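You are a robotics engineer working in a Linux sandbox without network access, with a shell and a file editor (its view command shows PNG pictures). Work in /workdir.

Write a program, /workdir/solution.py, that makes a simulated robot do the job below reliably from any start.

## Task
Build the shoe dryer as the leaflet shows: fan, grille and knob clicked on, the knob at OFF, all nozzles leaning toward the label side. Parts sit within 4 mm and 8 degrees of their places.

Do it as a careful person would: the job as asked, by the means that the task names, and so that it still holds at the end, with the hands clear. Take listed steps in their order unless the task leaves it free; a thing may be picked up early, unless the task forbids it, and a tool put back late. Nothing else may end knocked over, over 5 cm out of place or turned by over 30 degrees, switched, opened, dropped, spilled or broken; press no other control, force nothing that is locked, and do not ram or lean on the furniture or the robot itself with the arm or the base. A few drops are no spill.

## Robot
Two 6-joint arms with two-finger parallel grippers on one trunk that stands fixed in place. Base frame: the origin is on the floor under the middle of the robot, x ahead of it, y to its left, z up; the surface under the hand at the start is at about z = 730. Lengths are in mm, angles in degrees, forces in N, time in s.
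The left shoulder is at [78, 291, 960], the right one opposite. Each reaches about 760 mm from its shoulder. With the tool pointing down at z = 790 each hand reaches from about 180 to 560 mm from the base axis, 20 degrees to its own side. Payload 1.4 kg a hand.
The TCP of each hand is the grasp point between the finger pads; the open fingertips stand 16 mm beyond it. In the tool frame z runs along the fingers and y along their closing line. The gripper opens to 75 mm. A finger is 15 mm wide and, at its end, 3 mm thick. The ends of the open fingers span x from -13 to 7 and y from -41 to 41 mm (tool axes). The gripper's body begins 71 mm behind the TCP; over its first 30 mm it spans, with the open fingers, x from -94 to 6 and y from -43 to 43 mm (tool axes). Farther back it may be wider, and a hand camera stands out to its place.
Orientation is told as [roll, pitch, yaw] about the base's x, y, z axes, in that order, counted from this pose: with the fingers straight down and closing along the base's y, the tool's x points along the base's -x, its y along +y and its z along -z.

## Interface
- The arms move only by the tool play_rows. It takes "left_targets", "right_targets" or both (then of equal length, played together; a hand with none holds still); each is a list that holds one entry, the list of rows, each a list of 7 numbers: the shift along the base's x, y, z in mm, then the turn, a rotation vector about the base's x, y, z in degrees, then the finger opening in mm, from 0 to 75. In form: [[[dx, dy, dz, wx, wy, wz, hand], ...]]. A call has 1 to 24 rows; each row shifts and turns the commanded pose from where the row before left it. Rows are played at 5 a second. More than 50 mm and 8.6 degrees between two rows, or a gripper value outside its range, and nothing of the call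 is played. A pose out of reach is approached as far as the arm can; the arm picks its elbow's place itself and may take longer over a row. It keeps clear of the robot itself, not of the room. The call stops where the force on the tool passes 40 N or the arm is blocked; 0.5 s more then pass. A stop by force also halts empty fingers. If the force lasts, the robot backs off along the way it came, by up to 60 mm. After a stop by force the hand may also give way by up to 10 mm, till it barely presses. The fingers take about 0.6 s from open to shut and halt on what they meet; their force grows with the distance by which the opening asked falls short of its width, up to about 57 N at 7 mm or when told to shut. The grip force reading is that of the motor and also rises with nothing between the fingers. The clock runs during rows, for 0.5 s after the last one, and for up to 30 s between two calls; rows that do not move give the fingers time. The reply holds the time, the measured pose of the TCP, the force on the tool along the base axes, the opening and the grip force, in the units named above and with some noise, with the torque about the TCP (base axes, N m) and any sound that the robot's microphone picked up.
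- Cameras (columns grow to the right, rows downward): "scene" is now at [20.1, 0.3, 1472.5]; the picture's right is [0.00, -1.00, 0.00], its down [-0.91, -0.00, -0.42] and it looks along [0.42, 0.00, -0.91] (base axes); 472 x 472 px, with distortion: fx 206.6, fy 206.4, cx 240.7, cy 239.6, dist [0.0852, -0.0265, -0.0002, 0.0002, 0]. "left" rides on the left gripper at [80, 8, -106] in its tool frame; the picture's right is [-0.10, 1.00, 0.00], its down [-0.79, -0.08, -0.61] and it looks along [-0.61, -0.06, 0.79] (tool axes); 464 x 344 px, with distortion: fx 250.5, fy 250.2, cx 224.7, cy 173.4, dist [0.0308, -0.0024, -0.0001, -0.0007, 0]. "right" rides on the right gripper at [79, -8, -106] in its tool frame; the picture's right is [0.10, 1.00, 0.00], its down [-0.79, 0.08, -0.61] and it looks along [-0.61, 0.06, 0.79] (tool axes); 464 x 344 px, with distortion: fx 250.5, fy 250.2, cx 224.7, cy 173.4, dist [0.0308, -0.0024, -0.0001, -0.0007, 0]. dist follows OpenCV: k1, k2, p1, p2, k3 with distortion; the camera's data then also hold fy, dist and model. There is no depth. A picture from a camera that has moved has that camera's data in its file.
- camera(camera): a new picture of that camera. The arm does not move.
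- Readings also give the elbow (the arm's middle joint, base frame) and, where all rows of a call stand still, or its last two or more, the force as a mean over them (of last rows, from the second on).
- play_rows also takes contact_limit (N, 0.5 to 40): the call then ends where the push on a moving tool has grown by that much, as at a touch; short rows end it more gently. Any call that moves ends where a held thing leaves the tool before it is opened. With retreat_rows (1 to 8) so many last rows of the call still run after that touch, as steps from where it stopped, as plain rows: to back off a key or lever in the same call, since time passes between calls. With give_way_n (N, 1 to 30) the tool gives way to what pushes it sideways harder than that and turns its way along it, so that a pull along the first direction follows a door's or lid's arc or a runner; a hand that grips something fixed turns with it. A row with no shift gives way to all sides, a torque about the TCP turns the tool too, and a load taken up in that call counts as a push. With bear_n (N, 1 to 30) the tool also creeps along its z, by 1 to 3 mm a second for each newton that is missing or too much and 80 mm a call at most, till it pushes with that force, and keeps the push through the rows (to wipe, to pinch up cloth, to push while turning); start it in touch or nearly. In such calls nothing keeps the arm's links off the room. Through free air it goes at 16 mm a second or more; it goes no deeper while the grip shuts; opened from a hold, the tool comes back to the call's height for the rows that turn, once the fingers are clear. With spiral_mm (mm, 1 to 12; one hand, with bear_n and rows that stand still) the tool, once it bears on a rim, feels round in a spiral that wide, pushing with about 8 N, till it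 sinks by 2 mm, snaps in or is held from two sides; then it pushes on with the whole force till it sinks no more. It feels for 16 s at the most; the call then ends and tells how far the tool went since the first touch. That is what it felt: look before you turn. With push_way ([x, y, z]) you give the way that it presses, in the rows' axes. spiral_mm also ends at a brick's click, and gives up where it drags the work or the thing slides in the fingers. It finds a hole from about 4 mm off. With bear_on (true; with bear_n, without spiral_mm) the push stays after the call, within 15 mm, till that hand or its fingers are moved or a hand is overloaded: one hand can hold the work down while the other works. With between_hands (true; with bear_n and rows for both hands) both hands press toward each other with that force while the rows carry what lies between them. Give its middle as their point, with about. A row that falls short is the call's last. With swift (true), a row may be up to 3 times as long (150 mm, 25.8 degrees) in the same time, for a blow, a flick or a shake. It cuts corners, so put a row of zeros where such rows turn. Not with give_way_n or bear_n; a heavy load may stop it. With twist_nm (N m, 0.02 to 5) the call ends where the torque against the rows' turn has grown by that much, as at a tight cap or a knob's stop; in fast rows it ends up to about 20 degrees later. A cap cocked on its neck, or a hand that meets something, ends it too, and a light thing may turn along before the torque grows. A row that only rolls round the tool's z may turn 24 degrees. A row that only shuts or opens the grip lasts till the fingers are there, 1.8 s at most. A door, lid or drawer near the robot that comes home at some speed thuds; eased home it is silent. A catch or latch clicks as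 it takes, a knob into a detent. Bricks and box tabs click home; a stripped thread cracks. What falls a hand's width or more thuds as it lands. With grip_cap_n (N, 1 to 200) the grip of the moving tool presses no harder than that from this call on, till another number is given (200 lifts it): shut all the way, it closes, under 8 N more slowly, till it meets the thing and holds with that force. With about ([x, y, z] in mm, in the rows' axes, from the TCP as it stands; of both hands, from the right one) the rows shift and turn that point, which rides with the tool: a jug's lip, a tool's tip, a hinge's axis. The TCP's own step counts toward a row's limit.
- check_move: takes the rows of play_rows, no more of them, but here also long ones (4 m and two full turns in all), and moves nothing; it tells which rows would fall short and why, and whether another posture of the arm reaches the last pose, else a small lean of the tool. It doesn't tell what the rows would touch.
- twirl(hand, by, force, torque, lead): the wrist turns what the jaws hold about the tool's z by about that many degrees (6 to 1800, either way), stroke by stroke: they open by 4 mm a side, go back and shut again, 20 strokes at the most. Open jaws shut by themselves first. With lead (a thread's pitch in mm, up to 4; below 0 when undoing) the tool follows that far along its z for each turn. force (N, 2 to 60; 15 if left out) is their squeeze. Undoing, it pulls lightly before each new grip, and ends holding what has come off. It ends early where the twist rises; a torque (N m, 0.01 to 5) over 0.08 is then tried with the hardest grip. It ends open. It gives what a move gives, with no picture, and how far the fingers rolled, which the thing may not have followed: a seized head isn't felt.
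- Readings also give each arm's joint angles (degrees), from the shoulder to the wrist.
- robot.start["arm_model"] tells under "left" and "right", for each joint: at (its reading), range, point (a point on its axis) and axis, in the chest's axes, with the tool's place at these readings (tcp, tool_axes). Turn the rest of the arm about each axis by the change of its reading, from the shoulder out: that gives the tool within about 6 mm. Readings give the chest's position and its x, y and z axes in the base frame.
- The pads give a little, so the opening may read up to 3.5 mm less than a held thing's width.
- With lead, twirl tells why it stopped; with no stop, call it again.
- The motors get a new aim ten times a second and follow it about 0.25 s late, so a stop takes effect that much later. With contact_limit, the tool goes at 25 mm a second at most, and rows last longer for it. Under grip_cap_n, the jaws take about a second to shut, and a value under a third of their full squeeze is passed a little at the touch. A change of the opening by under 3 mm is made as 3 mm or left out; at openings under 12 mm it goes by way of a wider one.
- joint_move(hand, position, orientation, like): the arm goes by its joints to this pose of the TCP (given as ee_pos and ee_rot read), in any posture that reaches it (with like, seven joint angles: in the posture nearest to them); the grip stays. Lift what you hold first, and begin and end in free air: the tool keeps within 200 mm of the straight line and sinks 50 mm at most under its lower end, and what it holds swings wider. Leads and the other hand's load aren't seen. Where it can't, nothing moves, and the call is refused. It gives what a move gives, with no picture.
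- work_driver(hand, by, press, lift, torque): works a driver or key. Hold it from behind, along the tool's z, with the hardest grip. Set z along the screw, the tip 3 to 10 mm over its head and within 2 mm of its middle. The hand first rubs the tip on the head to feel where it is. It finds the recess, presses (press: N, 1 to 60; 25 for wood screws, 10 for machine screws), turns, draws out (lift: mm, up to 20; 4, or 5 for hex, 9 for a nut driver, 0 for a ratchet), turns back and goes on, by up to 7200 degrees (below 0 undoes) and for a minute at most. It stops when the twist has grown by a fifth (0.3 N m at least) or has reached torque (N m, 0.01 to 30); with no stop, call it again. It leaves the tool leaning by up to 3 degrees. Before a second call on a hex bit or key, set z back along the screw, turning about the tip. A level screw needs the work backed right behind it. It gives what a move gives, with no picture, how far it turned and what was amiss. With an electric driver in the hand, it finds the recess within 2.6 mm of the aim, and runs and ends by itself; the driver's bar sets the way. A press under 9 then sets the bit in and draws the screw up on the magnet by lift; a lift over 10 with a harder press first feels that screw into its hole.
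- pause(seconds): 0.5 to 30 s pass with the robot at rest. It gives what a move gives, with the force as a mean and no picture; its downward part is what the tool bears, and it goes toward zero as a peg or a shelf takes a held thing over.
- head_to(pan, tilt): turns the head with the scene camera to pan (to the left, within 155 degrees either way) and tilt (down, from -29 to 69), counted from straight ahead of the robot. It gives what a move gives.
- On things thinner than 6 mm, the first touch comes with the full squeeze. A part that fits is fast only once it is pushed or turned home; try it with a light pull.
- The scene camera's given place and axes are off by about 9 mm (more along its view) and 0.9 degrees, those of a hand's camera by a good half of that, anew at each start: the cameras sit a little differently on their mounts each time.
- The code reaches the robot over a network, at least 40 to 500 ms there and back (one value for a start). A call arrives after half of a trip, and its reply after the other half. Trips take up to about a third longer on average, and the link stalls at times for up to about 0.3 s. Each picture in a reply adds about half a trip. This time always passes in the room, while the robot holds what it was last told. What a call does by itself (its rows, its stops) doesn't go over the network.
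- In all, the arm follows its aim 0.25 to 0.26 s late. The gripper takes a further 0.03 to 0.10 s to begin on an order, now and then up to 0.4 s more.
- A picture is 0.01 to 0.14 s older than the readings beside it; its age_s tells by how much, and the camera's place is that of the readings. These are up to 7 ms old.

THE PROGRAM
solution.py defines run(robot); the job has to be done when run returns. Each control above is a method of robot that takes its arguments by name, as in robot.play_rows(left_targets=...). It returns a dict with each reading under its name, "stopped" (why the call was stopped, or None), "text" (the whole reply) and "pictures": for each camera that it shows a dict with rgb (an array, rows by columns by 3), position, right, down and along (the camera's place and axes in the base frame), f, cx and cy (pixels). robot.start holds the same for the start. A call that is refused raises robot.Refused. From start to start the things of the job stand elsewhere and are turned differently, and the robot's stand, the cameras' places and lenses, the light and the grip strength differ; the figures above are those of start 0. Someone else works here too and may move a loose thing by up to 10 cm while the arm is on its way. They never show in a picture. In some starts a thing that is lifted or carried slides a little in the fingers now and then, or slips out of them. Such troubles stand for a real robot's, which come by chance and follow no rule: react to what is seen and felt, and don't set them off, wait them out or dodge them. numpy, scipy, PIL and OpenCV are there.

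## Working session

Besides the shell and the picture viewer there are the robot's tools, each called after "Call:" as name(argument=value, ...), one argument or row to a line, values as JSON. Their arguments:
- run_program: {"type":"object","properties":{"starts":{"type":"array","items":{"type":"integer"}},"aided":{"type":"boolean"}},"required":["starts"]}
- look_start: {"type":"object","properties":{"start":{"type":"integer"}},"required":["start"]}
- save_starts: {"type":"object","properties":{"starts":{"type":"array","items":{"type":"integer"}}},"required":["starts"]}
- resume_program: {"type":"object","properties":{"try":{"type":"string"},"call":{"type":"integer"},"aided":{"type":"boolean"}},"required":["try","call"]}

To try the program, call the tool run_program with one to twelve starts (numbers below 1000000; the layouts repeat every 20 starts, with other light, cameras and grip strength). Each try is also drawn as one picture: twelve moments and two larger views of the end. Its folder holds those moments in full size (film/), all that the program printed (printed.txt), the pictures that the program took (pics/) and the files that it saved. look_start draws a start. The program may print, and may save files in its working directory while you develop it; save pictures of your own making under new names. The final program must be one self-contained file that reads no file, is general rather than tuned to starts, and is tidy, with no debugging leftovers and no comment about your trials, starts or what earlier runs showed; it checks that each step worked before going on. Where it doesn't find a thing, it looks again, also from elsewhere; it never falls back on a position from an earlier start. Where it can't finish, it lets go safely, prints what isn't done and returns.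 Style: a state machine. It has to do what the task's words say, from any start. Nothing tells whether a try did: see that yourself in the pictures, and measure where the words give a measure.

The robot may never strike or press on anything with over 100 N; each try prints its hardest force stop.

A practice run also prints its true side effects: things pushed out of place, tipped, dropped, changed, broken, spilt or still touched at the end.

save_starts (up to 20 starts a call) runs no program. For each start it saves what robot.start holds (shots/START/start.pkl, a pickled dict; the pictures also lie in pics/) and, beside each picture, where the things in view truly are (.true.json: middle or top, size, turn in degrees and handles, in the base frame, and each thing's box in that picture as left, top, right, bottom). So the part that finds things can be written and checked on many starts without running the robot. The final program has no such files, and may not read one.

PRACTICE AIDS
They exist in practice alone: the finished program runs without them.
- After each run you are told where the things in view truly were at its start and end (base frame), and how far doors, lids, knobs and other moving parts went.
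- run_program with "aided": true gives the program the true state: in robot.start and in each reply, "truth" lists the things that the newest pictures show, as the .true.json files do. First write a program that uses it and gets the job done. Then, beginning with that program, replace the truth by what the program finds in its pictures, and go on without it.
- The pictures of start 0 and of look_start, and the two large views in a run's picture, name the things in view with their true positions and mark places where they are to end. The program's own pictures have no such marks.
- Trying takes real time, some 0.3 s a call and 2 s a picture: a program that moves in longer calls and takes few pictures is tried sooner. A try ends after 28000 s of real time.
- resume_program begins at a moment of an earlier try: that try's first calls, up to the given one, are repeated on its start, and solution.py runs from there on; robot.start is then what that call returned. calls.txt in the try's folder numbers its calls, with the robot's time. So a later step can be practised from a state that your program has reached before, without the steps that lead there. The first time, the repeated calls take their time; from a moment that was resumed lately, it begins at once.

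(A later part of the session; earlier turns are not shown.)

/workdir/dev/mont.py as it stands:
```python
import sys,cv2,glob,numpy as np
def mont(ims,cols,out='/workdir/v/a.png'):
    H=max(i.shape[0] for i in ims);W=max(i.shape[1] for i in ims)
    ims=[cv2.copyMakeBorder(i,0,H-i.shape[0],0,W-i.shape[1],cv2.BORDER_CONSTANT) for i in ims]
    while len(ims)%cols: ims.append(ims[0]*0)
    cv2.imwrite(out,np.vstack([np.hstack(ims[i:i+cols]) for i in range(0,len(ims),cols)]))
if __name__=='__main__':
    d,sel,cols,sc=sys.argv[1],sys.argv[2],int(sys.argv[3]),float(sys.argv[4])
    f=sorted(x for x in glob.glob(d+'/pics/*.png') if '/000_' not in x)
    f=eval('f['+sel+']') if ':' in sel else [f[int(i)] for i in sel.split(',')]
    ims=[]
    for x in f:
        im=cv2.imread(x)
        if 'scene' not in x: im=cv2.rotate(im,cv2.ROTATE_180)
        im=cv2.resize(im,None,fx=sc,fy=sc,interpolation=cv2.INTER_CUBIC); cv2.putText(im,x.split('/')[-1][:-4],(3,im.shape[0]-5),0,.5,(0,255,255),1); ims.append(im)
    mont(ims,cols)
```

```bash
cd /workdir; sed -n '1,/^class Plunge/p' src/h_arm.py
```

```text
# ---------------------------------------------------------------- moving an arm


class Setback(Exception):
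    """A step did not work; the state machine decides what to do next."""


class NoWay(Setback):
    """No free path was found, and nothing has moved."""


PARKED = np.array([42.0, -4.0, 96.0, 70.0, 0.0, 0.0])


class Arm:
    """Moves one arm to true poses, through the calibration and round the obstacles."""

    def __init__(self, robot, world, side, rng):
        self.robot, self.world, self.rig, self.side, self.rng = robot, world, world.rig, side, rng
        self.reply, self.opening = robot.start, FULL_OPENING
        self.held = None

    @property
    def joints(self):
        return inverse(self.side, read_pose(self.reply, self.side))

    @property
    def tool(self):
        return self.rig.tool(self.side, self.joints)

    @property
    def width(self):
        return self.reply[self.side + "_grip_width"]

    @property
    def force(self):
        return np.array(self.reply[self.side + "_ft_force"])

    def play(self, steps, **options):
        """Plays steps of shift and turn at the present opening; tells why they were cut short, if so."""
        rows = [[*map(float, step), float(self.opening)] for step in steps]
        for first in range(0, len(rows), 24):
            self.reply = self.robot.play_rows(**{self.side + "_targets": [rows[first:first + 24]]}, **options)
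            if self.reply["stopped"]:
                print('  stopped', self.side, self.reply["time_s"], self.reply["stopped"][:70])  # DEV
                return self.reply["stopped"]
        return None

    def follow(self, tools, pace, rest=1, **options):
        """Goes through true tool poses in rows of at most pace mm, then rests for some rows."""
        poses = np.concatenate([read_pose(self.reply, self.side)[None], forward(self.side, self.rig.aim(self.side, tools))])
        steps = step_between(poses[:-1], poses[1:])
        marks = np.r_[0, np.cumsum(np.maximum(norm(steps[:, :3]) / pace, norm(steps[:, 3:]) / min(7.5, pace / 3)))]
        at = np.linspace(0, marks[-1], int(marks[-1]) + 2)
        i = np.clip(np.searchsorted(marks, at) - 1, 0, len(steps) - 1)
        poses = stepped(poses[i], steps[i] * ((at - marks[i]) / (np.diff(marks)[i] + 1e-9))[:, None])
        return self.play([*step_between(poses[:-1], poses[1:]), *np.zeros((rest, 6))], **options)

    def glide(self, goal, pace=15, **options):
        """Moves the tool in a straight line."""
        start = self.tool
        step = step_between(start, goal)
        shares = np.linspace(0, 1, int(norm(step) / 15) + 2)[1:, None]
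        return self.follow(stepped(start, shares * step), pace, **options)

    def creep(self, goal, way=-UP, point=(0, 0, 0), stride=6.0, within=0.8, touch=0.0):
        """Brings a point of the tool to its goal along a way, in short calls that also steer it onto that line.

        Friction makes each reversal of a joint uncertain, so it never backs up and leaves small turns alone.
        A touch ends it; that is a setback unless it comes within the given distance of the goal.
        """
        spare, wound, bearing = 3, 0.0, -np.inf
        for _ in range(40):
            tool = self.tool
            error = move(goal, point) - move(tool, point)
            ahead, askew = max(error @ way, 0), norm(step_between(tool, goal)[3:]) > 0.8
            across = error - (error @ way) * way
            if ahead < 0.8:
                spare -= 1
                if spare < 0 or (norm(across) < within and not askew):
                    return
            R, advance = (goal if askew else tool)[:3, :3], min(ahead, stride)
            stopped = self.follow(pose(R, move(tool, point) + across + advance * way - R @ point)[None], 10)
            gained = (move(self.tool, point) - move(tool, point)) @ way
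            wound += advance - gained
            if gained > 0.75 * advance > 1:
                wound, bearing = 0.0, self.force @ way
            print('      creep', round(float(ahead), 1), across.round(1), step_between(tool, goal)[3:].round(1), round(float(wound), 1), self.force, file=LOG)  # DEV
            if stopped or wound > 14 or (wound > 2.5 and bearing - self.force @ way > 3.5):
                if not stopped:
                    self.follow(shifted(self.tool, -wound * way)[None], 10)
                if stopped or ahead - gained > touch:
                    raise Setback("the hand met something")
                return

    def travel(self, goal, skip=()):
        """Goes to a tool pose along a planned path, the last stretch slowly and from a new reading."""
        load = None if self.held is None else self.held.spheres()
        width = self.opening if self.held is None else self.width
        end = self.rig.aim(self.side, goal)
        path = plan_path(self.world, self.side, self.joints, end, width, self.world.solids(skip), load, self.rng)
        if path is None:
            raise NoWay("no free path")
        tools = self.rig.tool(self.side, path[1:])
        for stretch, pace in ((tools[:-4], 42 if self.held is None else 30), (tools[-4:], 18)):
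            stopped = len(stretch) and self.follow(stretch, pace)
            if stopped:
                raise Setback("a move was stopped: " + str(stopped))

    def park(self):
        goal = PARKED * [SIDE[self.side], 1, 1, 1, 1, 1]
        if abs(self.joints - goal).max() > 8:
            self.travel(self.rig.tool(self.side, goal))

    def set_opening(self, opening, rows=2, **options):
        self.opening = float(np.clip(opening, 0, FULL_OPENING))
        self.play(np.zeros((rows, 6)), **options)

    def viewpoints(self, target, distances, dips, count=2500):
        """Random reachable tool poses whose camera shows the target clear of the fingers."""
        uniform = functools.partial(self.rng.uniform, size=count)
        way = rz(uniform(-180, 180)) @ ry(uniform(*dips))
        facing = way @ rx(uniform(-75, 75)) @ np.array([[0, 0, 1], [1, 0, 0], [0, 1, 0.0]]) @ rx(uniform(-19, -11))
        cameras = pose(facing, target - way[..., 0] * uniform(*distances)[:, None])
        tools = cameras @ inv(self.rig.mount[self.side])
        postures, room = self.rig.reach(self.side, tools)
        good = room > 6
        return tools[good], postures[good], cameras[good]

    def go_view(self, target, distances, cost, dips=(35, 88), skip=()):
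        """Travels to the free viewpoint that costs least; tells whether there was one."""
        tools, postures, cameras = self.viewpoints(target, distances, dips)
        solids, sights = self.world.solids(), self.world.solids(skip)
        order = np.argsort(cost(postures, cameras))[:400]
        for chunk in np.split(order, np.arange(16, len(order), 16)) if len(order) else ():
            free = np.minimum(self.world.clearance(self.side, tools[chunk], FULL_OPENING, solids), self.world.headroom(tools[chunk])) > 25
            for i in chunk[free & self.world.in_sight(cameras[chunk, :3, 3], target, sights)][:2]:
                with contextlib.suppress(NoWay):
                    self.travel(tools[i])
                    return True
        return False


class Plunge:
```

```bash
cd /workdir; sed -n '104,260p' runs/047_start56/log.txt | grep -v "creep\|shot" | cut -c1-150 | head -110
```

```text
245 CHOOSE 475.4
   filter [(5.5, [('left', [218.0, 256.0, 738.0], 13), ('left', [401.0, 52.0, 801.0], 30)])]
248 PICK 480.3
    refit filter True 70 0.97 [-2.3 -0.1  1.6 -0.2  0.3  0.5] -0.07
    refit hidden filter
    before [-0.6 -0.3  0.  -0.4  0.2  0. ]
    width 43.0 44.8 [ 0.1  1.   0.5  0.   0.2 -0.3]
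    hold [(39, 65), (42, 67)] [ 0.6 -0.  -0.9 -0.8 -0.7 -0.2] 0.05
265 CARRY 505.1
   carry [(5.6, [('left', [401.0, 52.0, 801.0], 31), ('left', [401.0, 52.0, 801.0], 31)])]
265 INSERT 505.1
    hold [(54, 71), (54, 71)] [ 2.   0.1 -2.9  0.1 -0.3  0. ] -0.49
    base [(True, 'base', 202, 0.75, 3.57, 2.56)]
    seen 201 0.75 [-0.2 -0.2  0.3  0.2 -0.1  0. ]
      order 10.0 [0 0 0] [-1.1 -0.3 10.6] [-0.2 -0.1 -0.3] 
      order 8.7 [0 0 0] [-0.8 -0.7  9.5] [-0.5 -0.5  0.3] 
      order 8.4 [0 0 0] [-0.3  0.2  7.2] [-2.   0.9 -0.2] 
    seen 198 0.64 [ 0.6  1.4  0.7  0.2 -0.2  0.2]
    servo [-1.1 -1.5  6.7]
      order 11.0 [0 0 0] [-0.8  0.1  8.6] [-2.8  0.4 -0.3] 
      order 11.0 [0 0 0] [-0.8 -0.   8.7] [-0.1  0.   0.3] 
      order 11.0 [0 0 0] [ 0.8 -0.8  9.7] [-2.5  1.2 -1.7] 
      order 10.5 [0 0 0] [1.1 0.1 9.6] [-0.9  1.  -0.5] 
      order 10.2 [0 0 0] [ 1.  -0.1  9.6] [ 0.2 -0.2  0.2] 
    seen 187 0.68 [ 0.6  1.4  0.5  0.2 -0.2  0.3]
    servo [ 0.9 -0.1  9.8]
      order 9.9 [0 0 0] [-0.6  0.5  8.3] [-3.1 -0.6  0.6] 
      order 9.9 [0 0 0] [-0.7  0.1  8.4] [-0.1  0.7  0. ] 
      order 9.9 [0 0 0] [-0.5  0.3  8.8] [-1.1  0.4  0.6] 
      order 9.9 [0 0 0] [ 0.2 -0.5  9. ] [-1.9  0.3 -0.2] 
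      order 9.9 [0 0 0] [ 0.2 -0.5  9. ] [-2.3  0.2  0.3] 
    seen 183 0.69 [ 0.6  1.2  0.5  0.1 -0.2  0.2]
    servo [ 0.2 -0.3  9. ]
      order 7.0 [0 0 0] [ 0.8 -0.4  8.5] [ 0.1 -0.3  1.6] 
      order 4.0 [0 0 0] [0.1 0.  6.8] [-1.8 -0.1  0.8] 
      order 1.0 [0 0 0] [-0.5 -0.3  5.8] [-0.4  0.   1.6] 
      order -2.0 [0 0 0] [-0.4 -0.5  5.6] [-0.9  0.3  2.3] 
      order 5.6 [ 0.  0. -3.] [-0.  -0.2  5.3] [0.7 0.1 2.5] 
      order 5.3 [ 0.  0. -5.] [ 0.7 -0.2  4.5] [1.1 0.7 5.6] 
      order 4.5 [ 0.   0.  -1.5] [-0.1 -0.4  5.5] [-2.   0.8  1.5] 
      order 5.5 [ 0.  0. -5.] [0.7 0.  4.2] [1.1 0.2 6.3] 
      order 4.2 [ 0.   0.  -1.5] [-0.3 -0.8  5.8] [ 2.4 -0.9  2.5] 
      order 5.8 [ 0.   0.  -1.5] [-0.3 -0.2  5.6] [-1.2  0.   1.6] 
      stir 1.0 [ 0.6 -0.8  4.7] [-1.4  0.1  3. ]
      order 4.7 [ 0.  0. -5.] [ 0.4 -0.4  4.2] [ 0.8 -0.6  5.5] 
      order 4.2 [ 0.   0.  -1.5] [-0.3 -0.8  5.5] [ 2.8 -0.5  3. ] 
      order 5.5 [ 0.   0.  -1.5] [-0.5 -0.8  5.4] [ 1.1 -0.1  1.7] 
      order 5.4 [ 0.   0.  -1.5] [-0.1 -0.3  5.4] [-1.2 -0.1  2.9] 
      stir 1.4 [1.3 0.6 4.7] [-6.4  0.8  3.2]
      order 4.7 [ 0.  0. -5.] [1.  0.8 4.3] [ 2.5 -1.1  6. ] 
   try (0, 0) False [1.  0.8 4.3] 5.0
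      order 4.3 [-0. -0. -1.] [-0.8 -0.8  6. ] [-1.2  0.1  0.1] 
      order 11.0 [0 0 0] [ 0.1 -0.5  8.5] [-1.1  0.3  0.1] 
      order 16.0 [0 0 0] [-0.8  0.2 10.1] [ 0.3 -0.5 -0.1] 
      order 21.0 [0 0 0] [-0.5  0.6 15.9] [ 0.2  0.6 -1. ] 
    hold [(59, 71), (59, 71)] [ 0.3 -0.   0.4  0.  -0.5  0. ] -0.61
    base [(True, 'base', 184, 0.71, 5.91, 1.76)]
    seen 187 0.7 [ 0.   0.2  0.5  0.1 -0.1  0. ]
      order 9.3 [0 0 0] [ 1.4 -0.5 11. ] [ 0.2 -0.5  0.5] 
      order 7.6 [0 0 0] [1.  0.1 8.5] [1.  0.7 1.9] 
      order 7.6 [0 0 0] [-1.8 -0.4  7. ] [ 1.3 -1.2 -0.2] 
      order 10.6 [0 0 0] [-1.  -0.7  8.7] [-1.8  0.3  0.3] 
      order 10.6 [0 0 0] [ 0.8 -0.9 10.3] [-1.9  1.  -0.1] 
    seen 188 0.71 [-0.6 -0.4 -0.1  0.2 -0.1 -0.1]
    servo [ 1.5 -0.4 10.9]
      order 9.5 [0 0 0] [ 1.6 -0.2 10.8] [ 0.9 -0.2 -0.3] 
      order 8.0 [0 0 0] [-1.1  0.7  7.7] [ 0.9  0.  -0.6] 
      order 8.0 [0 0 0] [-1.   0.4  7.5] [-1.7  0.9 -0.2] 
      order 8.0 [0 0 0] [0.4 0.1 8.6] [-2.5  0.  -0.4] 
    seen 184 0.7 [-0.4 -0.4  0.1  0.2 -0.1 -0.1]
    servo [0.2 0.1 8.4]
      order 4.8 [0 0 0] [0.3 0.3 8.1] [-1.7  0.8  0.5] 
      order 1.8 [0 0 0] [-0.4  0.6  6.8] [-0.6 -0.2  1.4] 
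      order -1.2 [0 0 0] [-0.8  0.4  5.3] [-1.5  0.2  1.6] 
      order 5.3 [ 0.  0. -3.] [-0.8  0.5  4.9] [ 2.  -0.2  3.3] 
      order 4.9 [ 0.  0. -5.] [-0.9  0.8  4. ] [-2.1 -0.3  5.2] 
      order 4.0 [ 0.   0.  -1.5] [-1.5  0.4  5.5] [ 0.  -0.2  1.5] 
      order 5.5 [ 0.   0.  -1.5] [-1.7 -0.   5.8] [0.8 0.  0. ] 
      order 5.8 [ 0.   0.  -1.5] [-0.9  0.9  5.2] [-4.3  0.2  1.7] 
      order 5.2 [ 0.   0.  -1.5] [-1.2  0.4  5.5] [-3.5  1.4  1.2] 
      order 5.5 [ 0.   0.  -1.5] [-1.   0.2  6. ] [-3.7  1.4  1. ] 
      order 6.0 [ 0.  0. -5.] [0.5 1.4 4.4] [-1.  -0.1  5.2] 
      order 4.4 [ 0.   0.  -1.5] [-0.6  0.5  5.4] [-2.7  1.7  1.5] 
      order 5.4 [ 0.   0.  -1.5] [-0.6  0.5  5.4] [-3.1  1.   1.4] 
      order 5.4 [ 0.   0.  -1.5] [-0.8  0.1  5.5] [-3.8  0.6  1.2] 
      order 5.5 [ 0.   0.  -1.5] [-0.5  0.4  5.5] [-3.3  1.4  1.9] 
      stir 1.0 [1.1 1.  4.8] [ 0.5 -0.5  3.2]
      order 4.8 [ 0.  0. -5.] [0.6 0.8 4.1] [-1.9  0.9  4.9] 
      order 4.1 [ 0.   0.  -1.5] [0.2 0.5 5.4] [-0.8  0.3  2.2] 
      stir 1.4 [1.2 0.6 4.8] [-0.4  0.9  3.1]
      order 4.8 [ 0.  0. -5.] [0.7 0.9 4.4] [-0.6  0.8  6.1] 
   try (1.7, 0) False [0.7 0.9 4.4] 5.0
      order 4.4 [-0. -0. -1.] [-0.1 -0.1  5.7] [1.2 0.9 2.8] 
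      order 10.7 [0 0 0] [-0.9 -0.2  6.5] [-0.7  0.5 -1.1] 
      order 15.7 [0 0 0] [ 0.6 -0.6 10.4] [-0.8  0.2 -0.6] 
      order 20.7 [0 0 0] [ 4.9 -1.4 16.1] [-0.1  0.4 -0.3] 
    hold [(63, 71)] [-0.2  0.   1.5 -0.  -0.2 -0. ] -0.63
    base [(True, 'base', 196, 0.72, 0.47, 1.83)]
    seen 193 0.73 [ 0.1 -0.1  0.2  0.1  0.   0. ]
      order 9.6 [0 0 0] [ 1.7 -0.1 11.5] [-2.3  0.   0. ] 
      order 7.3 [0 0 0] [ 1.3 -0.2 10.5] [ 0.1 -0.8  0. ] 
      order 6.1 [0 0 0] [0.1 0.5 8.7] [ 0.2 -0.9 -0.7] 
      order 6.1 [0 0 0] [-0.8 -0.   8.5] [ 1.2 -0.2 -0.4] 
      order 6.1 [0 0 0] [-0.9 -0.1  8.4] [ 0.6 -0.3 -0.4] 
      order 6.1 [0 0 0] [ 0.  -0.6  7.9] [-6.9  2.   0.7] 
    seen 187 0.67 [-0.2  0.4  0.1  0.1 -0.1  0. ]
    servo [ 0.3 -1.   8.1]
      order 6.3 [0 0 0] [ 1.4 -0.5  8.1] [ 0.8 -1.  -0.1] 
      order 6.3 [0 0 0] [ 0.4 -0.4  6.6] [ 2.  -1.4 -0.1] 
      order 9.3 [0 0 0] [ 0.3 -0.6  6.9] [ 1.6 -0.5 -0.5] 
```

```bash
cd /workdir; cat src/g_world.py
```

```text
# ---------------------------------------------------------------- keeping clear


class World:
    """The table, the fixtures and the parts, as obstacles."""

    REACH = 60.0

    def __init__(self, rig):
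        self.rig, self.parts, self.table, self.refuted = rig, [], None, []
        self.unknown_below = TABLE_LEVEL + 150

    def solids(self, skip=()):
        """Every obstacle as (owner, pose, hull)."""
        found = [("trunk", np.eye(4), hull) for hull in (TRUNK, *SHOULDERS)]
        for name, fixture in FIXTURES.items():
            T = self.rig.place(name)
            found += [(name, T, hull) for hull in fixture.hulls]
        found += [(part, part.T, hull) for part in self.parts if part.T is not None for hull in part.kind.hulls]
        return [solid for solid in found if solid[0] not in skip]

    def carry_fitted(self):
        """Keeps the fitted parts on the base as its estimated place changes."""
        for part in self.parts:
            if part.fitted is not None:
                part.T = self.rig.place("base") @ part.fitted

    def ground(self, points):
        """Height of what a loose part would rest on under points: the table, the board, a holder or the base."""
        on_board, on_base = (move(inv(self.rig.place(name)), points)[..., :2] for name in ("board", "base"))
        height = BOARD_TOP * (abs(on_board) < BOARD_SIZE).all(-1)
        near = (abs(on_board[..., 1] - BLOCKS[0][1]) < 25)
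        for x, y, a, b in BLOCKS:
            on_block = near & (abs(on_board[..., 0] - x) < 31)
            height[on_block] = np.where(norm((on_board[on_block] - (x, y)) / (a + 5, b + 5)) < 1, BLOCK_TOP - SPIGOT, BLOCK_TOP)
        height[(abs(on_base) < (137, 82)).all(-1)] = BOARD_TOP + BASE_TOP
        return self.rig.level + height

    def grounded(self, kind, T):
        """Poses raised or lowered till the part touches the ground."""
        corners = move(T, kind.corners)
        return shifted(T, (self.ground(corners) - corners[..., 2]).max(-1)[..., None] * UP)

    def likelihood(self, kind, T):
        """How likely a loose part is to lie so: hardly in the air, over a hole, on the fan's hub, or where it was looked for in vain."""
        holes = move(self.rig.place("base"), [hole.mean(0) for hole in HOLES])
        doubts = [0.5 * (norm((holes - move(T, kind.centre)) * LEVEL).min() < 14), 0.4 * (kind is FAN and T[2, 2] < -0.4),
                  0.2 * any(other is kind and kind.same(T, place, 8, 20) for other, place in self.refuted)]
        return ramp(abs(self.grounded(kind, T)[2, 3] - T[2, 3]), 22, 5) * np.prod(1 - np.array(doubts))

    def room(self, centres, radii, solids, floor=None):
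        """For each set of spheres, the gap to the nearest obstacle; gaps over REACH are not told apart."""
        floor = self.rig.level if floor is None else floor
        gaps = np.minimum((centres[..., 2] - radii).min(-1) - floor, self.REACH)
        lows, highs = (centres - radii[:, None]).min(-2), (centres + radii[:, None]).max(-2)
        for owner, T, hull in solids:
            corners = move(T, hull.verts)
            low, high = corners.min(0), corners.max(0)
            sets = np.flatnonzero(np.maximum(low - highs, lows - high).max(-1) < gaps)
            if len(sets):
                apart = np.maximum(low - centres[sets], centres[sets] - high).max(-1) - radii
                rows, columns = np.nonzero(apart < gaps[sets, None])
                points = move(inv(T), centres[sets[rows], columns])
                distance = hull.distance(points)
                if owner == "base":
                    distance = base_distance(points, distance)
                np.minimum.at(gaps, sets[rows], distance - radii[columns])
        return gaps

    def clearance(self, side, tools, opening, solids, load=None):
        """Gap between the obstacles and an arm at these tool poses, with a load's spheres in the tool frame."""
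        spheres = gripper_spheres(opening)
        centres, radii = self.rig.links(side, self.rig.aim(side, tools, rough=True))
        centres, radii = [move(tools, spheres[..., :3]), centres[:, 3:]], [GRIPPER_BEADS[:, 3], radii[3:]]
        if load is not None:
            centres.append(move(tools, load[:, :3]))
            radii.append(load[:, 3])
        guard = TRUNK.distance(move(tools, GUARDED)).min(-1) - 4
        return np.minimum(self.room(np.concatenate(centres, 1), np.concatenate(radii), solids), guard)

    def headroom(self, tools):
        """How far a gripper stays above the height that parts not yet found may have."""
        spheres = gripper_spheres(FULL_OPENING)
        return (move(tools, spheres[:, :3])[..., 2] - spheres[:, 3]).min(-1) - self.unknown_below

    def in_sight(self, eyes, target, solids):
        """Which eyes have a free line to the target."""
        line = target + (eyes - target)[:, None] * np.linspace(0.12, 1, 16)[:, None]
        gaps = np.full(len(eyes), np.inf)
        for _, T, hull in solids:
            gaps = np.minimum(gaps, hull.distance(move(inv(T), line)).min(-1))
        return gaps > 4


def base_distance(points, to_box):
    """Adds the well, its rim and the knob's shaft to the distance from the base's box."""
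    from_well, height = norm(points[:, :2] - WELL), points[:, 2]
    rim = np.maximum(abs(from_well - 24) - 1.5, height - WELL_RIM)
    shaft = np.maximum(norm(points[:, :2] - KNOB_SHAFT) - 3, height - BASE_TOP - 11)
    return np.minimum(np.minimum(rim, shaft), np.maximum(to_box, 22.8 - from_well))


def joint_path(corners):
    """Postures along straight lines in joint space, close enough for clearance tests."""
    path = [corners[0][None]]
    for a, b in zip(corners, corners[1:]):
        count = int(norm((b - a) * [9, 9, 8, 4.5, 3.5, 2.2]) / 16) + 2
        path.append(np.linspace(a, b, count)[1:])
    return np.vstack(path)


def plan_path(world, side, start, goal, opening, solids, load, rng):
    """A joint path that keeps well clear of everything, except near its two ends."""
    ends = np.array([start, goal])
    end_tools = world.rig.tool(side, ends)

    def gaps(tools):
        return np.array([world.clearance(side, tools, opening, solids, load), world.headroom(tools)])

    end_gaps = gaps(end_tools).T[..., None]

    def is_clear(path, margin):
        for stride in (4, 1):
            away = [norm((path[::stride] - end) * [7, 7, 6, 4, 3, 2]) for end in ends]
            needed = np.minimum(*(gap - 1 + 0.2 * far for gap, far in zip(end_gaps, away)))
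            if (gaps(world.rig.tool(side, path[::stride])) < np.minimum(needed, margin)).any():
                return False
        return True

    def raised(i, count):
        inward = unit((arm_root(side) - end_tools[i, :3, 3]) * [1, 1, 0])
        shift = (rng.uniform(10, 190, (count, 1)) * UP + rng.uniform(-10, 130, (count, 1)) * inward
                 + rng.normal(0, 15, (count, 3)) - rng.uniform(0, 50, (count, 1)) * end_tools[i, :3, 2])
        return np.clip(world.rig.aim(side, shifted(end_tools[i], shift)), JOINT_LOW + 4, JOINT_HIGH - 4)

    for margins in ((22, 12), (16, 9), (12, 6), (9, 4)):
        firsts, lasts = raised(0, 60), raised(1, 60)
        routes = [[start, goal]] + [[start, a, b, goal] for a, b in zip(firsts, lasts)]
        routes += [[start, a + share * (b - a), goal] for a, b, share in zip(firsts, lasts, rng.uniform(0, 1, 40))]
        for margin, path in itertools.product(margins, sorted(map(joint_path, routes), key=len)):
            if is_clear(path, margin):
                return path
    return None
```

```bash
cd /workdir; sed -n '104,1106p' runs/047_start56/log.txt | grep "try\|hold\|base \[\|shot.*filter\|seated\|INSERT" | cut -c1-130 | head -90; sed -n '104,135p' runs/047_start56/log.txt | grep shot
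```

```text
    shot 007 filter
    hold [(39, 65), (42, 67)] [ 0.6 -0.  -0.9 -0.8 -0.7 -0.2] 0.05
265 INSERT 505.1
    hold [(54, 71), (54, 71)] [ 2.   0.1 -2.9  0.1 -0.3  0. ] -0.49
    base [(True, 'base', 202, 0.75, 3.57, 2.56)]
   try (0, 0) False [1.  0.8 4.3] 5.0
    hold [(59, 71), (59, 71)] [ 0.3 -0.   0.4  0.  -0.5  0. ] -0.61
    base [(True, 'base', 184, 0.71, 5.91, 1.76)]
   try (1.7, 0) False [0.7 0.9 4.4] 5.0
    hold [(63, 71)] [-0.2  0.   1.5 -0.  -0.2 -0. ] -0.63
    base [(True, 'base', 196, 0.72, 0.47, 1.83)]
   try (-1.7, 0) False [0.8 0.6 4.4] 5.0
    hold [(50, 71), (52, 71)] [-0.2  0.   0.2 -0.  -0.6  0. ] -0.6
    base [(True, 'base', 177, 0.73, 1.55, 2.17)]
    hold [(50, 71), (52, 71)] [ 0.4  0.1 -0.2 -0.1  0.1 -0. ] -0.48
    base [(True, 'base', 183, 0.7, 5.01, 1.65)]
   try (0, 1.6) False [1.3 0.4 3.3] 5.0
    hold [(66, 71)] [-0.1 -0.   0.1  0.  -0.3 -0. ] -0.71
    base [(True, 'base', 185, 0.68, 5.78, 1.57)]
   try (0, -1.6) False [0.8 0.8 2.8] 5.0
    hold [(60, 69)] [-1.  -0.1  2.1  0.1 -0.1 -0. ] -0.63
    base [(True, 'base', 188, 0.71, 2.79, 1.62)]
INSERT: the filter does not go in
    hold [(50, 70), (60, 71)] [-0.3 -0.1  0.7 -0.  -2.  -0.1] -0.61
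459 INSERT 815.7
    hold [(68, 70)] [ 1.3  0.2 -3.  -0.1 -0.4  0.1] -0.73
    base [(True, 'base', 193, 0.93, 2.04, 3.02)]
   try (0, 0) False [-0.6 -1.6  4.8] 5.0
    hold [(59, 70), (59, 70)] [ 0.3  0.1 -0.5 -0.  -0.2  0. ] -0.74
    base [(True, 'base', 212, 0.8, 2.57, 2.42)]
    hold [(58, 70), (59, 70)] [ 0.1  0.1 -0.2 -0.  -0.1  0. ] -0.74
    base [(True, 'base', 196, 0.81, 5.05, 2.04)]
   try (1.7, 0) False [-1.1 -0.6  7. ] 5.0
    hold [(56, 70), (57, 70)] [ 0.1  0.  -0.4 -0.  -0.3  0. ] -0.7
    base [(True, 'base', 200, 0.77, 3.5, 1.8)]
   try (-1.7, 0) False [-0.3 -0.6  4. ] 5.0
    hold [(53, 70), (53, 69)] [-0.  -0.   0.1 -0.  -0.1 -0. ] -0.71
    base [(True, 'base', 194, 0.82, 3.36, 1.71)]
   try (0, 1.6) False [-0.8 -1.1  6. ] 5.0
    hold [(61, 71), (60, 71)] [0.5 0.1 0.1 0.  0.1 0. ] -0.7
    base [(True, 'base', 211, 0.78, 0.53, 1.76)]
   try (0, -1.6) False [-0.8 -1.1  5.9] 5.0
    hold [(58, 71), (58, 71)] [-0.1 -0.  -0.5 -0.  -0.2  0. ] -0.73
    base [(True, 'base', 194, 0.83, 0.31, 1.74)]
INSERT: the filter does not go in
    hold [(69, 71)] [ 0.1  0.  -0.2  0.6  0.7  0.5] -0.88
635 INSERT 1107.0
    hold [(71, 71)] [ 0.1 -0.1 -0.2  0.1 -0.1  0.1] -0.93
    base [(True, 'base', 138, 0.91, 1.13, 2.88)]
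   try (0, 0) False [-0.4  0.8  5. ] 5.0
    hold [(60, 70)] [ 0.2 -0.  -0.1  0.1  0.   0.1] -0.78
    base [(True, 'base', 160, 0.71, 1.1, 1.87)]
   try (1.7, 0) False [-0.7  0.7  5.6] 5.0
    hold [(54, 71), (61, 71)] [ 0.2  0.1 -0.1  0.  -0.2  0.1] -0.79
    base [(True, 'base', 159, 0.75, 0.73, 1.72)]
   try (-1.7, 0) False [0.1 0.8 6.4] 5.0
    hold [(52, 70), (56, 70)] [-1.6  0.1  2.7  0.  -0.2  0.1] -0.42
    base [(True, 'base', 161, 0.71, 1.7, 2.04)]
    hold [(41, 70), (46, 70), (57, 71)] [ 0.5 -0.6 -0.6 -0.4 -6.3 -1.2] 0.01
    base [(True, 'base', 167, 0.7, 12.76, 1.58)]
INSERT: the part has shifted too far in the fingers
    hold [(63, 74), (63, 72)] [ 0.9  0.2 -1.   0.6 -2.9  0.4] -0.18
731 INSERT 1270.0
    hold [(59, 73), (61, 73)] [-0.   0.  -0.1  0.   0.5  0.1] -0.34
    base [(True, 'base', 260, 0.75, 1.08, 2.89)]
   try (0, 0) False [-1.1 -0.7  5.5] 5.0
    hold [(54, 73), (54, 73)] [ 0.1  0.  -0.1  0.1  0.5  0.1] -0.37
    base [(True, 'base', 269, 0.65, 5.3, 1.97)]
   try (1.7, 0) False [-0.8 -0.7  5.6] 5.0
    hold [(52, 73), (54, 73)] [0.1 0.  0.  0.1 0.3 0.1] -0.38
    base [(True, 'base', 243, 0.75, 3.94, 1.76)]
    hold [(58, 73), (59, 73)] [-0.1  0.   0.2  0.   0.  -0. ] -0.29
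    base [(True, 'base', 264, 0.68, 1.35, 1.62)]
   try (-1.7, 0) False [-0.5 -1.2  4.8] 5.0
    hold [(29, 74), (37, 74), (67, 80)] [-0.1 -0.2  3.3  0.  -5.7  0.5] -0.04
    base [(True, 'base', 275, 0.64, 1.84, 1.83)]
INSERT: the part has shifted too far in the fingers
    hold [(67, 79), (69, 80)] [ 0.2  0.  -0.2  0.6 -0.6  1.1] -0.1
863 INSERT 1486.0
    hold [(74, 80)] [ 0.2  0.1 -0.3 -0.1 -0.2  0. ] -0.15
    base [(True, 'base', 307, 0.82, 2.27, 2.53)]
   try (0, 0) False [-0.7 -1.3  4.9] 5.0
    hold [(66, 79), (67, 79)] [ 0.2 -0.  -0.6  0.   0.7  0.1] -0.13
    base [(True, 'base', 295, 0.76, 1.64, 1.78)]
   try (1.7, 0) False [-1.2 -1.7  4.5] 5.0
    hold [(47, 80), (50, 79), (57, 72)] [ 0.3  0.1 -0.9 -0.   0.6  0.1] -0.03
    base [(True, 'base', 262, 0.76, 0.99, 1.61)]
   try (-1.7, 0) False [-0.1 -0.7  6.3] 5.0
    hold [(59, 79), (59, 78)] [ 0.2  0.  -0.4  0.   1.1  0.1] -0.13
    base [(True, 'base', 231, 0.76, 0.81, 1.91)]
    shot 007 filter
    shot 008 hover
```

```bash
cd /workdir; cat dev/dbg.py | head -30; python3 dev/dbg.py 047_start56 8,9,12,30 2 1.0; ls runs/047_start56/pics 2>/dev/null | head -3
```

```text
import sys,cv2,glob
from mont import mont
d=glob.glob('/workdir/runs/'+sys.argv[1]+'*')[0];sel=sys.argv[2];cols=int(sys.argv[3]);sc=float(sys.argv[4])
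f=sorted(glob.glob(d+'/dbg_*.jpg'));f=eval('f['+sel+']') if ':' in sel else [f[int(i)] for i in sel.split(',')]
mont([cv2.resize(cv2.imread(x),None,fx=sc,fy=sc,interpolation=cv2.INTER_AREA) for x in f],cols)
```

View /workdir/v/a.png

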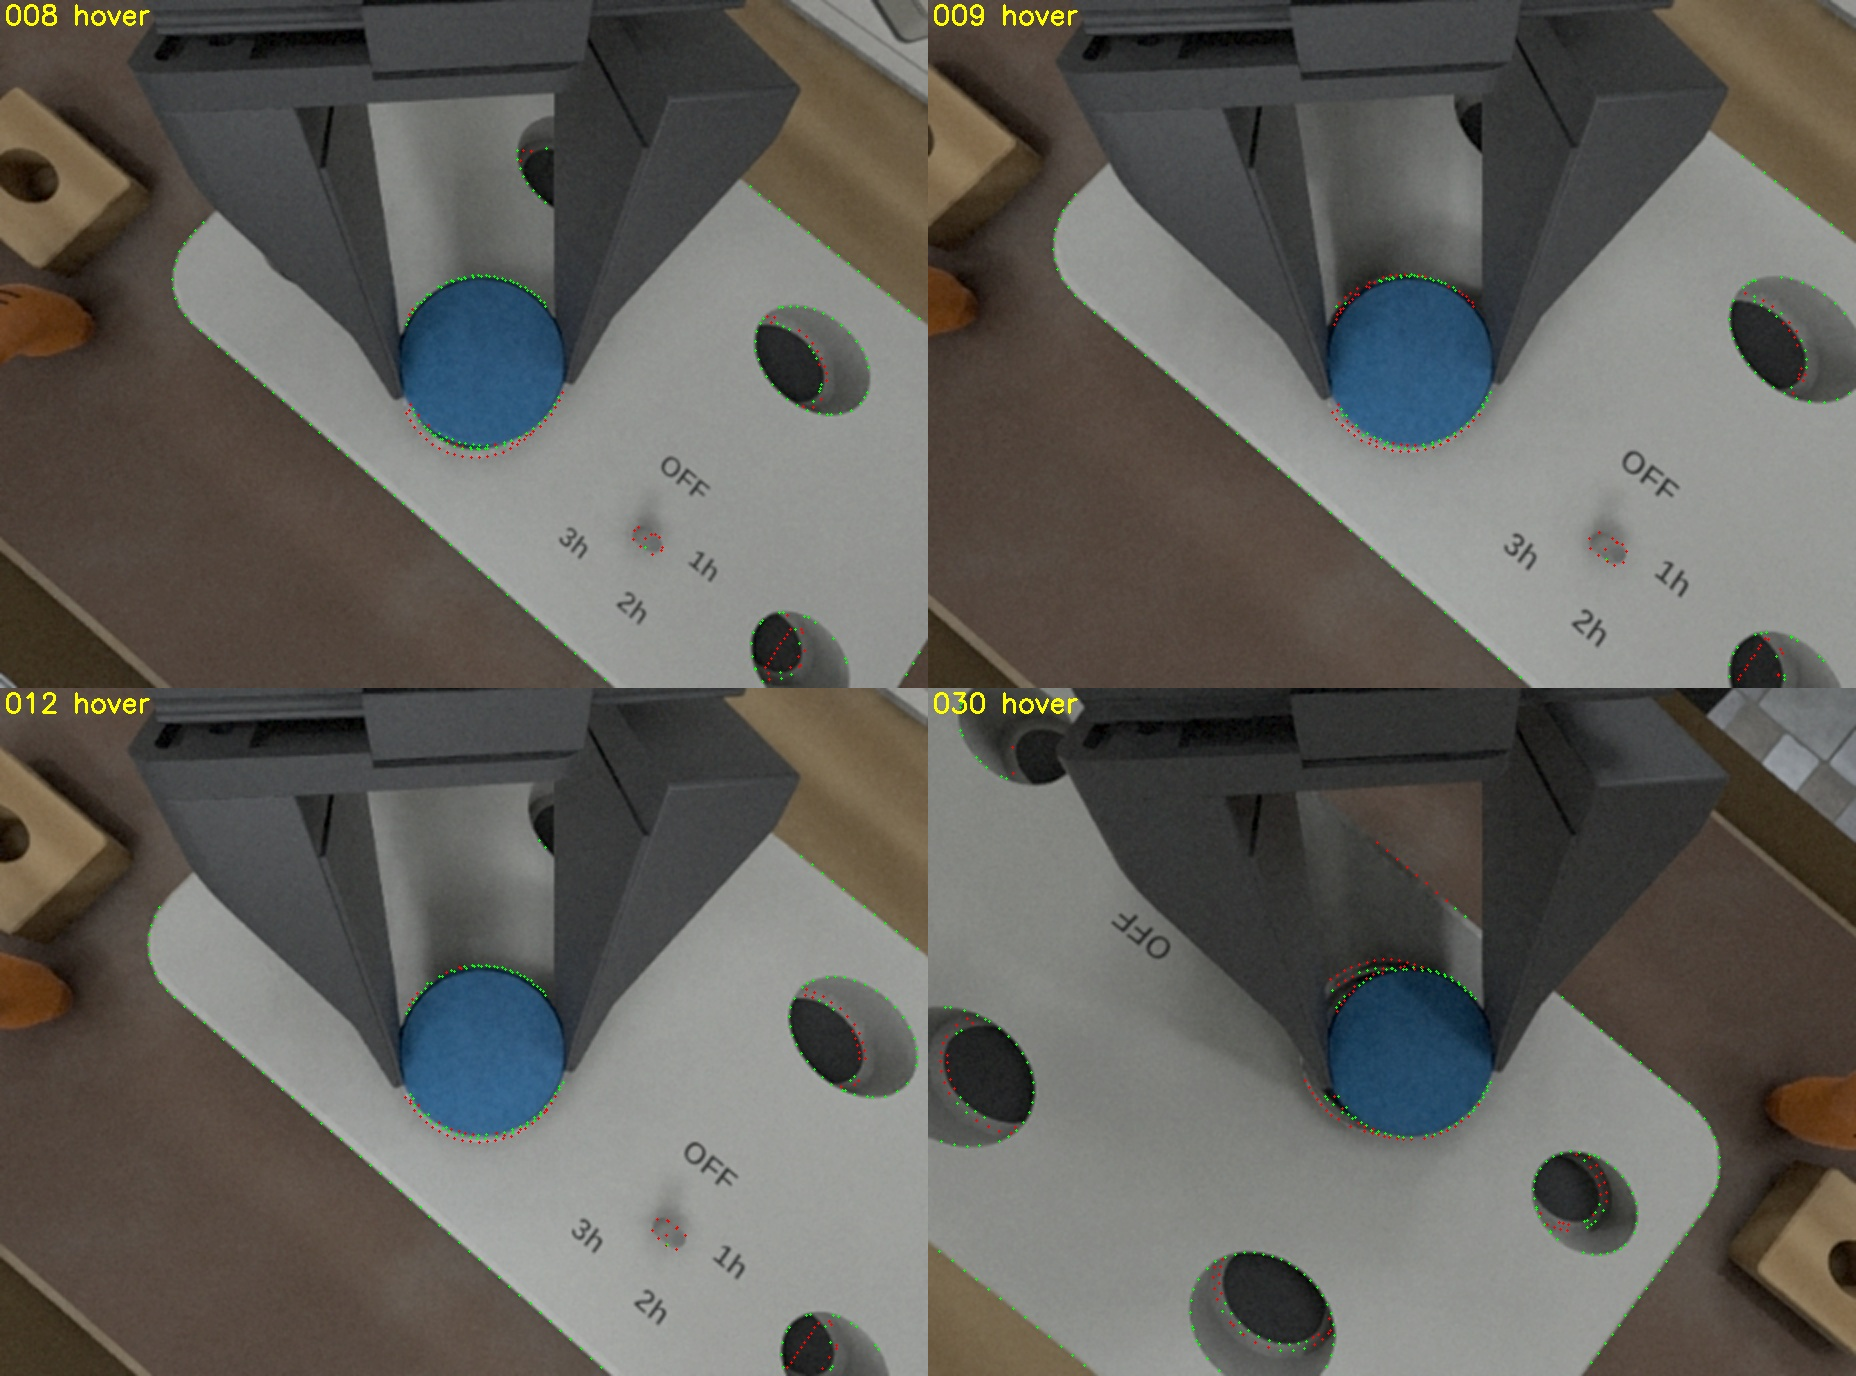

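```bash
cd /workdir; sed -n 1,122p src/z_dev.py | grep -v "^$" | head -120; cat dev/x1.py | head -30; cat dev/t48.py
```

```text
# DEV{
SHOTS = []
def show(picture, items, label):
    sc = 2
    im = (255 * (picture.raw[..., ::-1] / 255.) ** .7).astype(np.uint8)
    im = cv2.resize(im, None, fx=sc, fy=sc, interpolation=cv2.INTER_CUBIC)
    for meshes, T in items:
        M = Match(picture, meshes, T, 2, [(m, U) for ms, U in items if ms is not meshes for m in ms[:1]], spacing=4)
        uv = (picture.pixel(move(T, M.points)) + .5) * sc - .5
        for u, o in zip(uv, (abs(M.miss(T)) < 1) & (M.weight > .15)):
            cv2.circle(im, (int(round(u[0])), int(round(u[1]))), 1, (0, 255, 0) if o else (0, 0, 255), -1)
    if picture.camera != 'scene':
        im = cv2.rotate(im, cv2.ROTATE_180)
    label = '%03d %s' % (len(SHOTS), label)
    cv2.putText(im, label, (4, 24), 0, .9, (0, 255, 255), 2)
    print('    shot', label, file=LOG)
    if ROBOT: cv2.imwrite('dbg_%03d.jpg' % len(SHOTS), im)
    SHOTS.append(label)
import copyreg, pickle, re, os, time
np.set_printoptions(precision=2, suppress=True, linewidth=200)
def kind_named(name):
    return next(k for k in globals().values() if isinstance(k, Kind) and k.name == name)
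copyreg.pickle(Kind, lambda k: (kind_named, (k.name,)))
class Counted:
    def __init__(self, robot, calls=0):
        self.robot, self.calls, self.start, self.Refused = robot, calls, robot.start, robot.Refused
    def __getattr__(self, name):
        if name.startswith('__') or name == 'robot':
        def call(**kw):
            self.calls += 1
            self.last = getattr(self.robot, name)(**kw)
            return self.last
        return call
    def __reduce__(self):
        return the_robot, (self.calls,)
ROBOT = []
def the_robot(calls):
    if ROBOT:
        ROBOT[0].calls = calls
        return ROBOT[0]
class Log:
    def write(self, text):
        if ROBOT:
            with open('log.txt', 'a') as f:
                f.write(text)
LOG = Log()
_print = print
def print(*a, file=None):
    _print(*a, file=LOG)
    if file is None and not (ROBOT and str(a[0]).startswith(" ")):
        _print(*a)
def strip(pictures):
    out = [copy.copy(p) for p in pictures]
    for p in out:
        p.image = p.tones = p.bright = None
    return out
def revive(pictures, white):
    for p in pictures:
        p.image = cv2.GaussianBlur(p.raw.astype(np.float32), (0, 0), .7)
        p.shade(white[p.camera])
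    return pictures
def save(obj, name):
    import sys
    module = sys.modules.setdefault(__name__, type(sys)(__name__))
    module.__dict__.update({k: v for k, v in globals().items() if not k.startswith('__')})
    pickle.dump(obj, open(name, 'wb'))
def note(job):
    robot = ROBOT[0]
    print(robot.calls, job.state.name, max(a.reply['time_s'] for a in job.arms.values()), file=LOG)
    if job.state.name in ('FIND', 'CHOOSE', 'INSERT', 'PUT_DOWN', 'INSPECT'):
        twin = copy.copy(job)
        twin.refused, twin.pictures = None, strip(job.pictures)
        for a in job.arms.values():
            a.reply = {k: v for k, v in a.reply.items() if k != 'pictures'}
        save(twin, 'state%d.pkl' % robot.calls)
def dump(job, pictures):
    save((job.world, job.eyes.white, strip(pictures)), 'find%d.pkl' % ROBOT[0].calls)
class Unpickler(pickle.Unpickler):
    def find_class(self, module, name):
        return globals()[name] if name in globals() and not module.startswith(('numpy', 'scipy', 'builtins')) else super().find_class(module, name)
def load(name):
    return Unpickler(open(name, 'rb')).load()
arm,seat,hands=job.busy_arm,job.seat,job.hands
target=job.leg.target
twin = inv(job.rig.place("base") @ seat.T) @ target
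arm.travel(shifted(target, (seat.depth + LIFT) * UP) @ inv(arm.held.T))
for k,a in enumerate([(0,0),(0,0),(2.5,0),(0,2.5),(-2.5,0),(0,-2.5),(0,0),(3,3)]):
    goal, point = hands._hover(arm, seat, twin)
    view = rz(heading(move(goal, point) - (goal @ job.rig.mount[arm.side])[:3, 3]))
    aside=view@(*a,0)
    p = hands._enter(arm, seat, goal, point, aside)
    first=p.offset+aside;n=ROBOT[0].calls
    below=seat.catch-4
    ok=p.height<below or p.stir(4,below)
    n=ROBOT[0].calls-n
    if ok:
        p.push(4);p.push(5);p.push(6)
    p.ease()
    print('trial',a,'first',(first@view).round(1),'stirs',n,ok,'home',((p.offset+aside)@view).round(1))
    if not p.rise(seat.depth+6): print('stuck');break
from t36 import *
import lib,collections
def why(w,p,goal,depth):
    r=Route(w,p,goal,depth,None,(),True)
    print('  ',p.kind.name,p.centre.round(),'up',p.T[2,:3].round(2),'z',p.T[:3,2].round(2),'goal',goal[:3,3].round(),len(r.grips))
    if r.leg: print('   ok',round(r.leg.cost,1),r.chain);return
    sp=p.kind.spare_grips()
    for place,name in ((0,'src'),(1,'goal')):
        P=r.places[place];print('    ',name,'spare',len(r._spare_grips(P).tools),'finite',np.isfinite(r.costs[place]).sum(),'tested',(np.isfinite(r.costs[place])&r.tested[place]).sum())
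        for side in SIDE:
            T=P@sp.tools;ok=np.flatnonzero((w.rig.reach(side,T)[1]>3)&(T[:,2,2]<.1))[:1500]
            if not len(ok): continue
            g=p.kind.usable(sp.only(ok));T=P@g.tools
            if not len(T): print('       ',side,len(ok),'none usable');continue
            gaps=np.array([w.clearance(side,t,g.widths+10,r.solids) for t in (T,T@BACK_OFF)]);m=np.minimum(gaps[0],gaps[1]-5.5)
            print('       ',side,len(ok),'usable',len(T),'free',(m>.5).sum())
            for i in np.argsort(-m)[:2]:
                tools=np.array([T[i],T[i]@BACK_OFF]);op=g.widths[i]+10
                own=[(round(float(w.clearance(side,tools,op,[s]).min()),1),s[0] if isinstance(s[0],str) else s[0].kind.name) for s in r.solids];fl=round(float(w.clearance(side,tools,op,[]).min()),1)
                print('          ',round(m[i],1),T[i,:3,2].round(2),T[i,:3,1].round(2),gaps[:,i].round(1),'lift room',w.rig.reach(side,shifted(T[i],(25+depth*place)*UP))[1].round(),'floor',fl,[o for o in sorted(set(own)) if o[0]<min(fl,6)][:2])
if __name__=='__main__':
  for a in sys.argv[1:]:
    if '/' in a:
        job=lib.load('/workdir/runs/'+a);w=job.world;B=job.rig.place('base');seat=next(s for s in job.seats if s.part is None)
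        for p in w.parts:
            if p.kind is seat.kind and p.fitted is None: why(w,p,B@seat.T,seat.depth) if p.T is not None else print('lost')
        continue
    a,kind=a.split(':');w=fake(int(a));B=w.rig.place('base');print('layout',a)
    for step in leaflet_steps():
        for seat in step:
            c=[p for p in w.parts if p.kind is seat.kind and p.fitted is None]
            if not c: continue
            p=min(c,key=lambda p:abs(p.centre[1]-(B@seat.T)[1,3]))
            if kind in p.kind.name: why(w,p,B@seat.T,seat.depth)
            p.T=B@seat.T;p.fitted=seat.T
```

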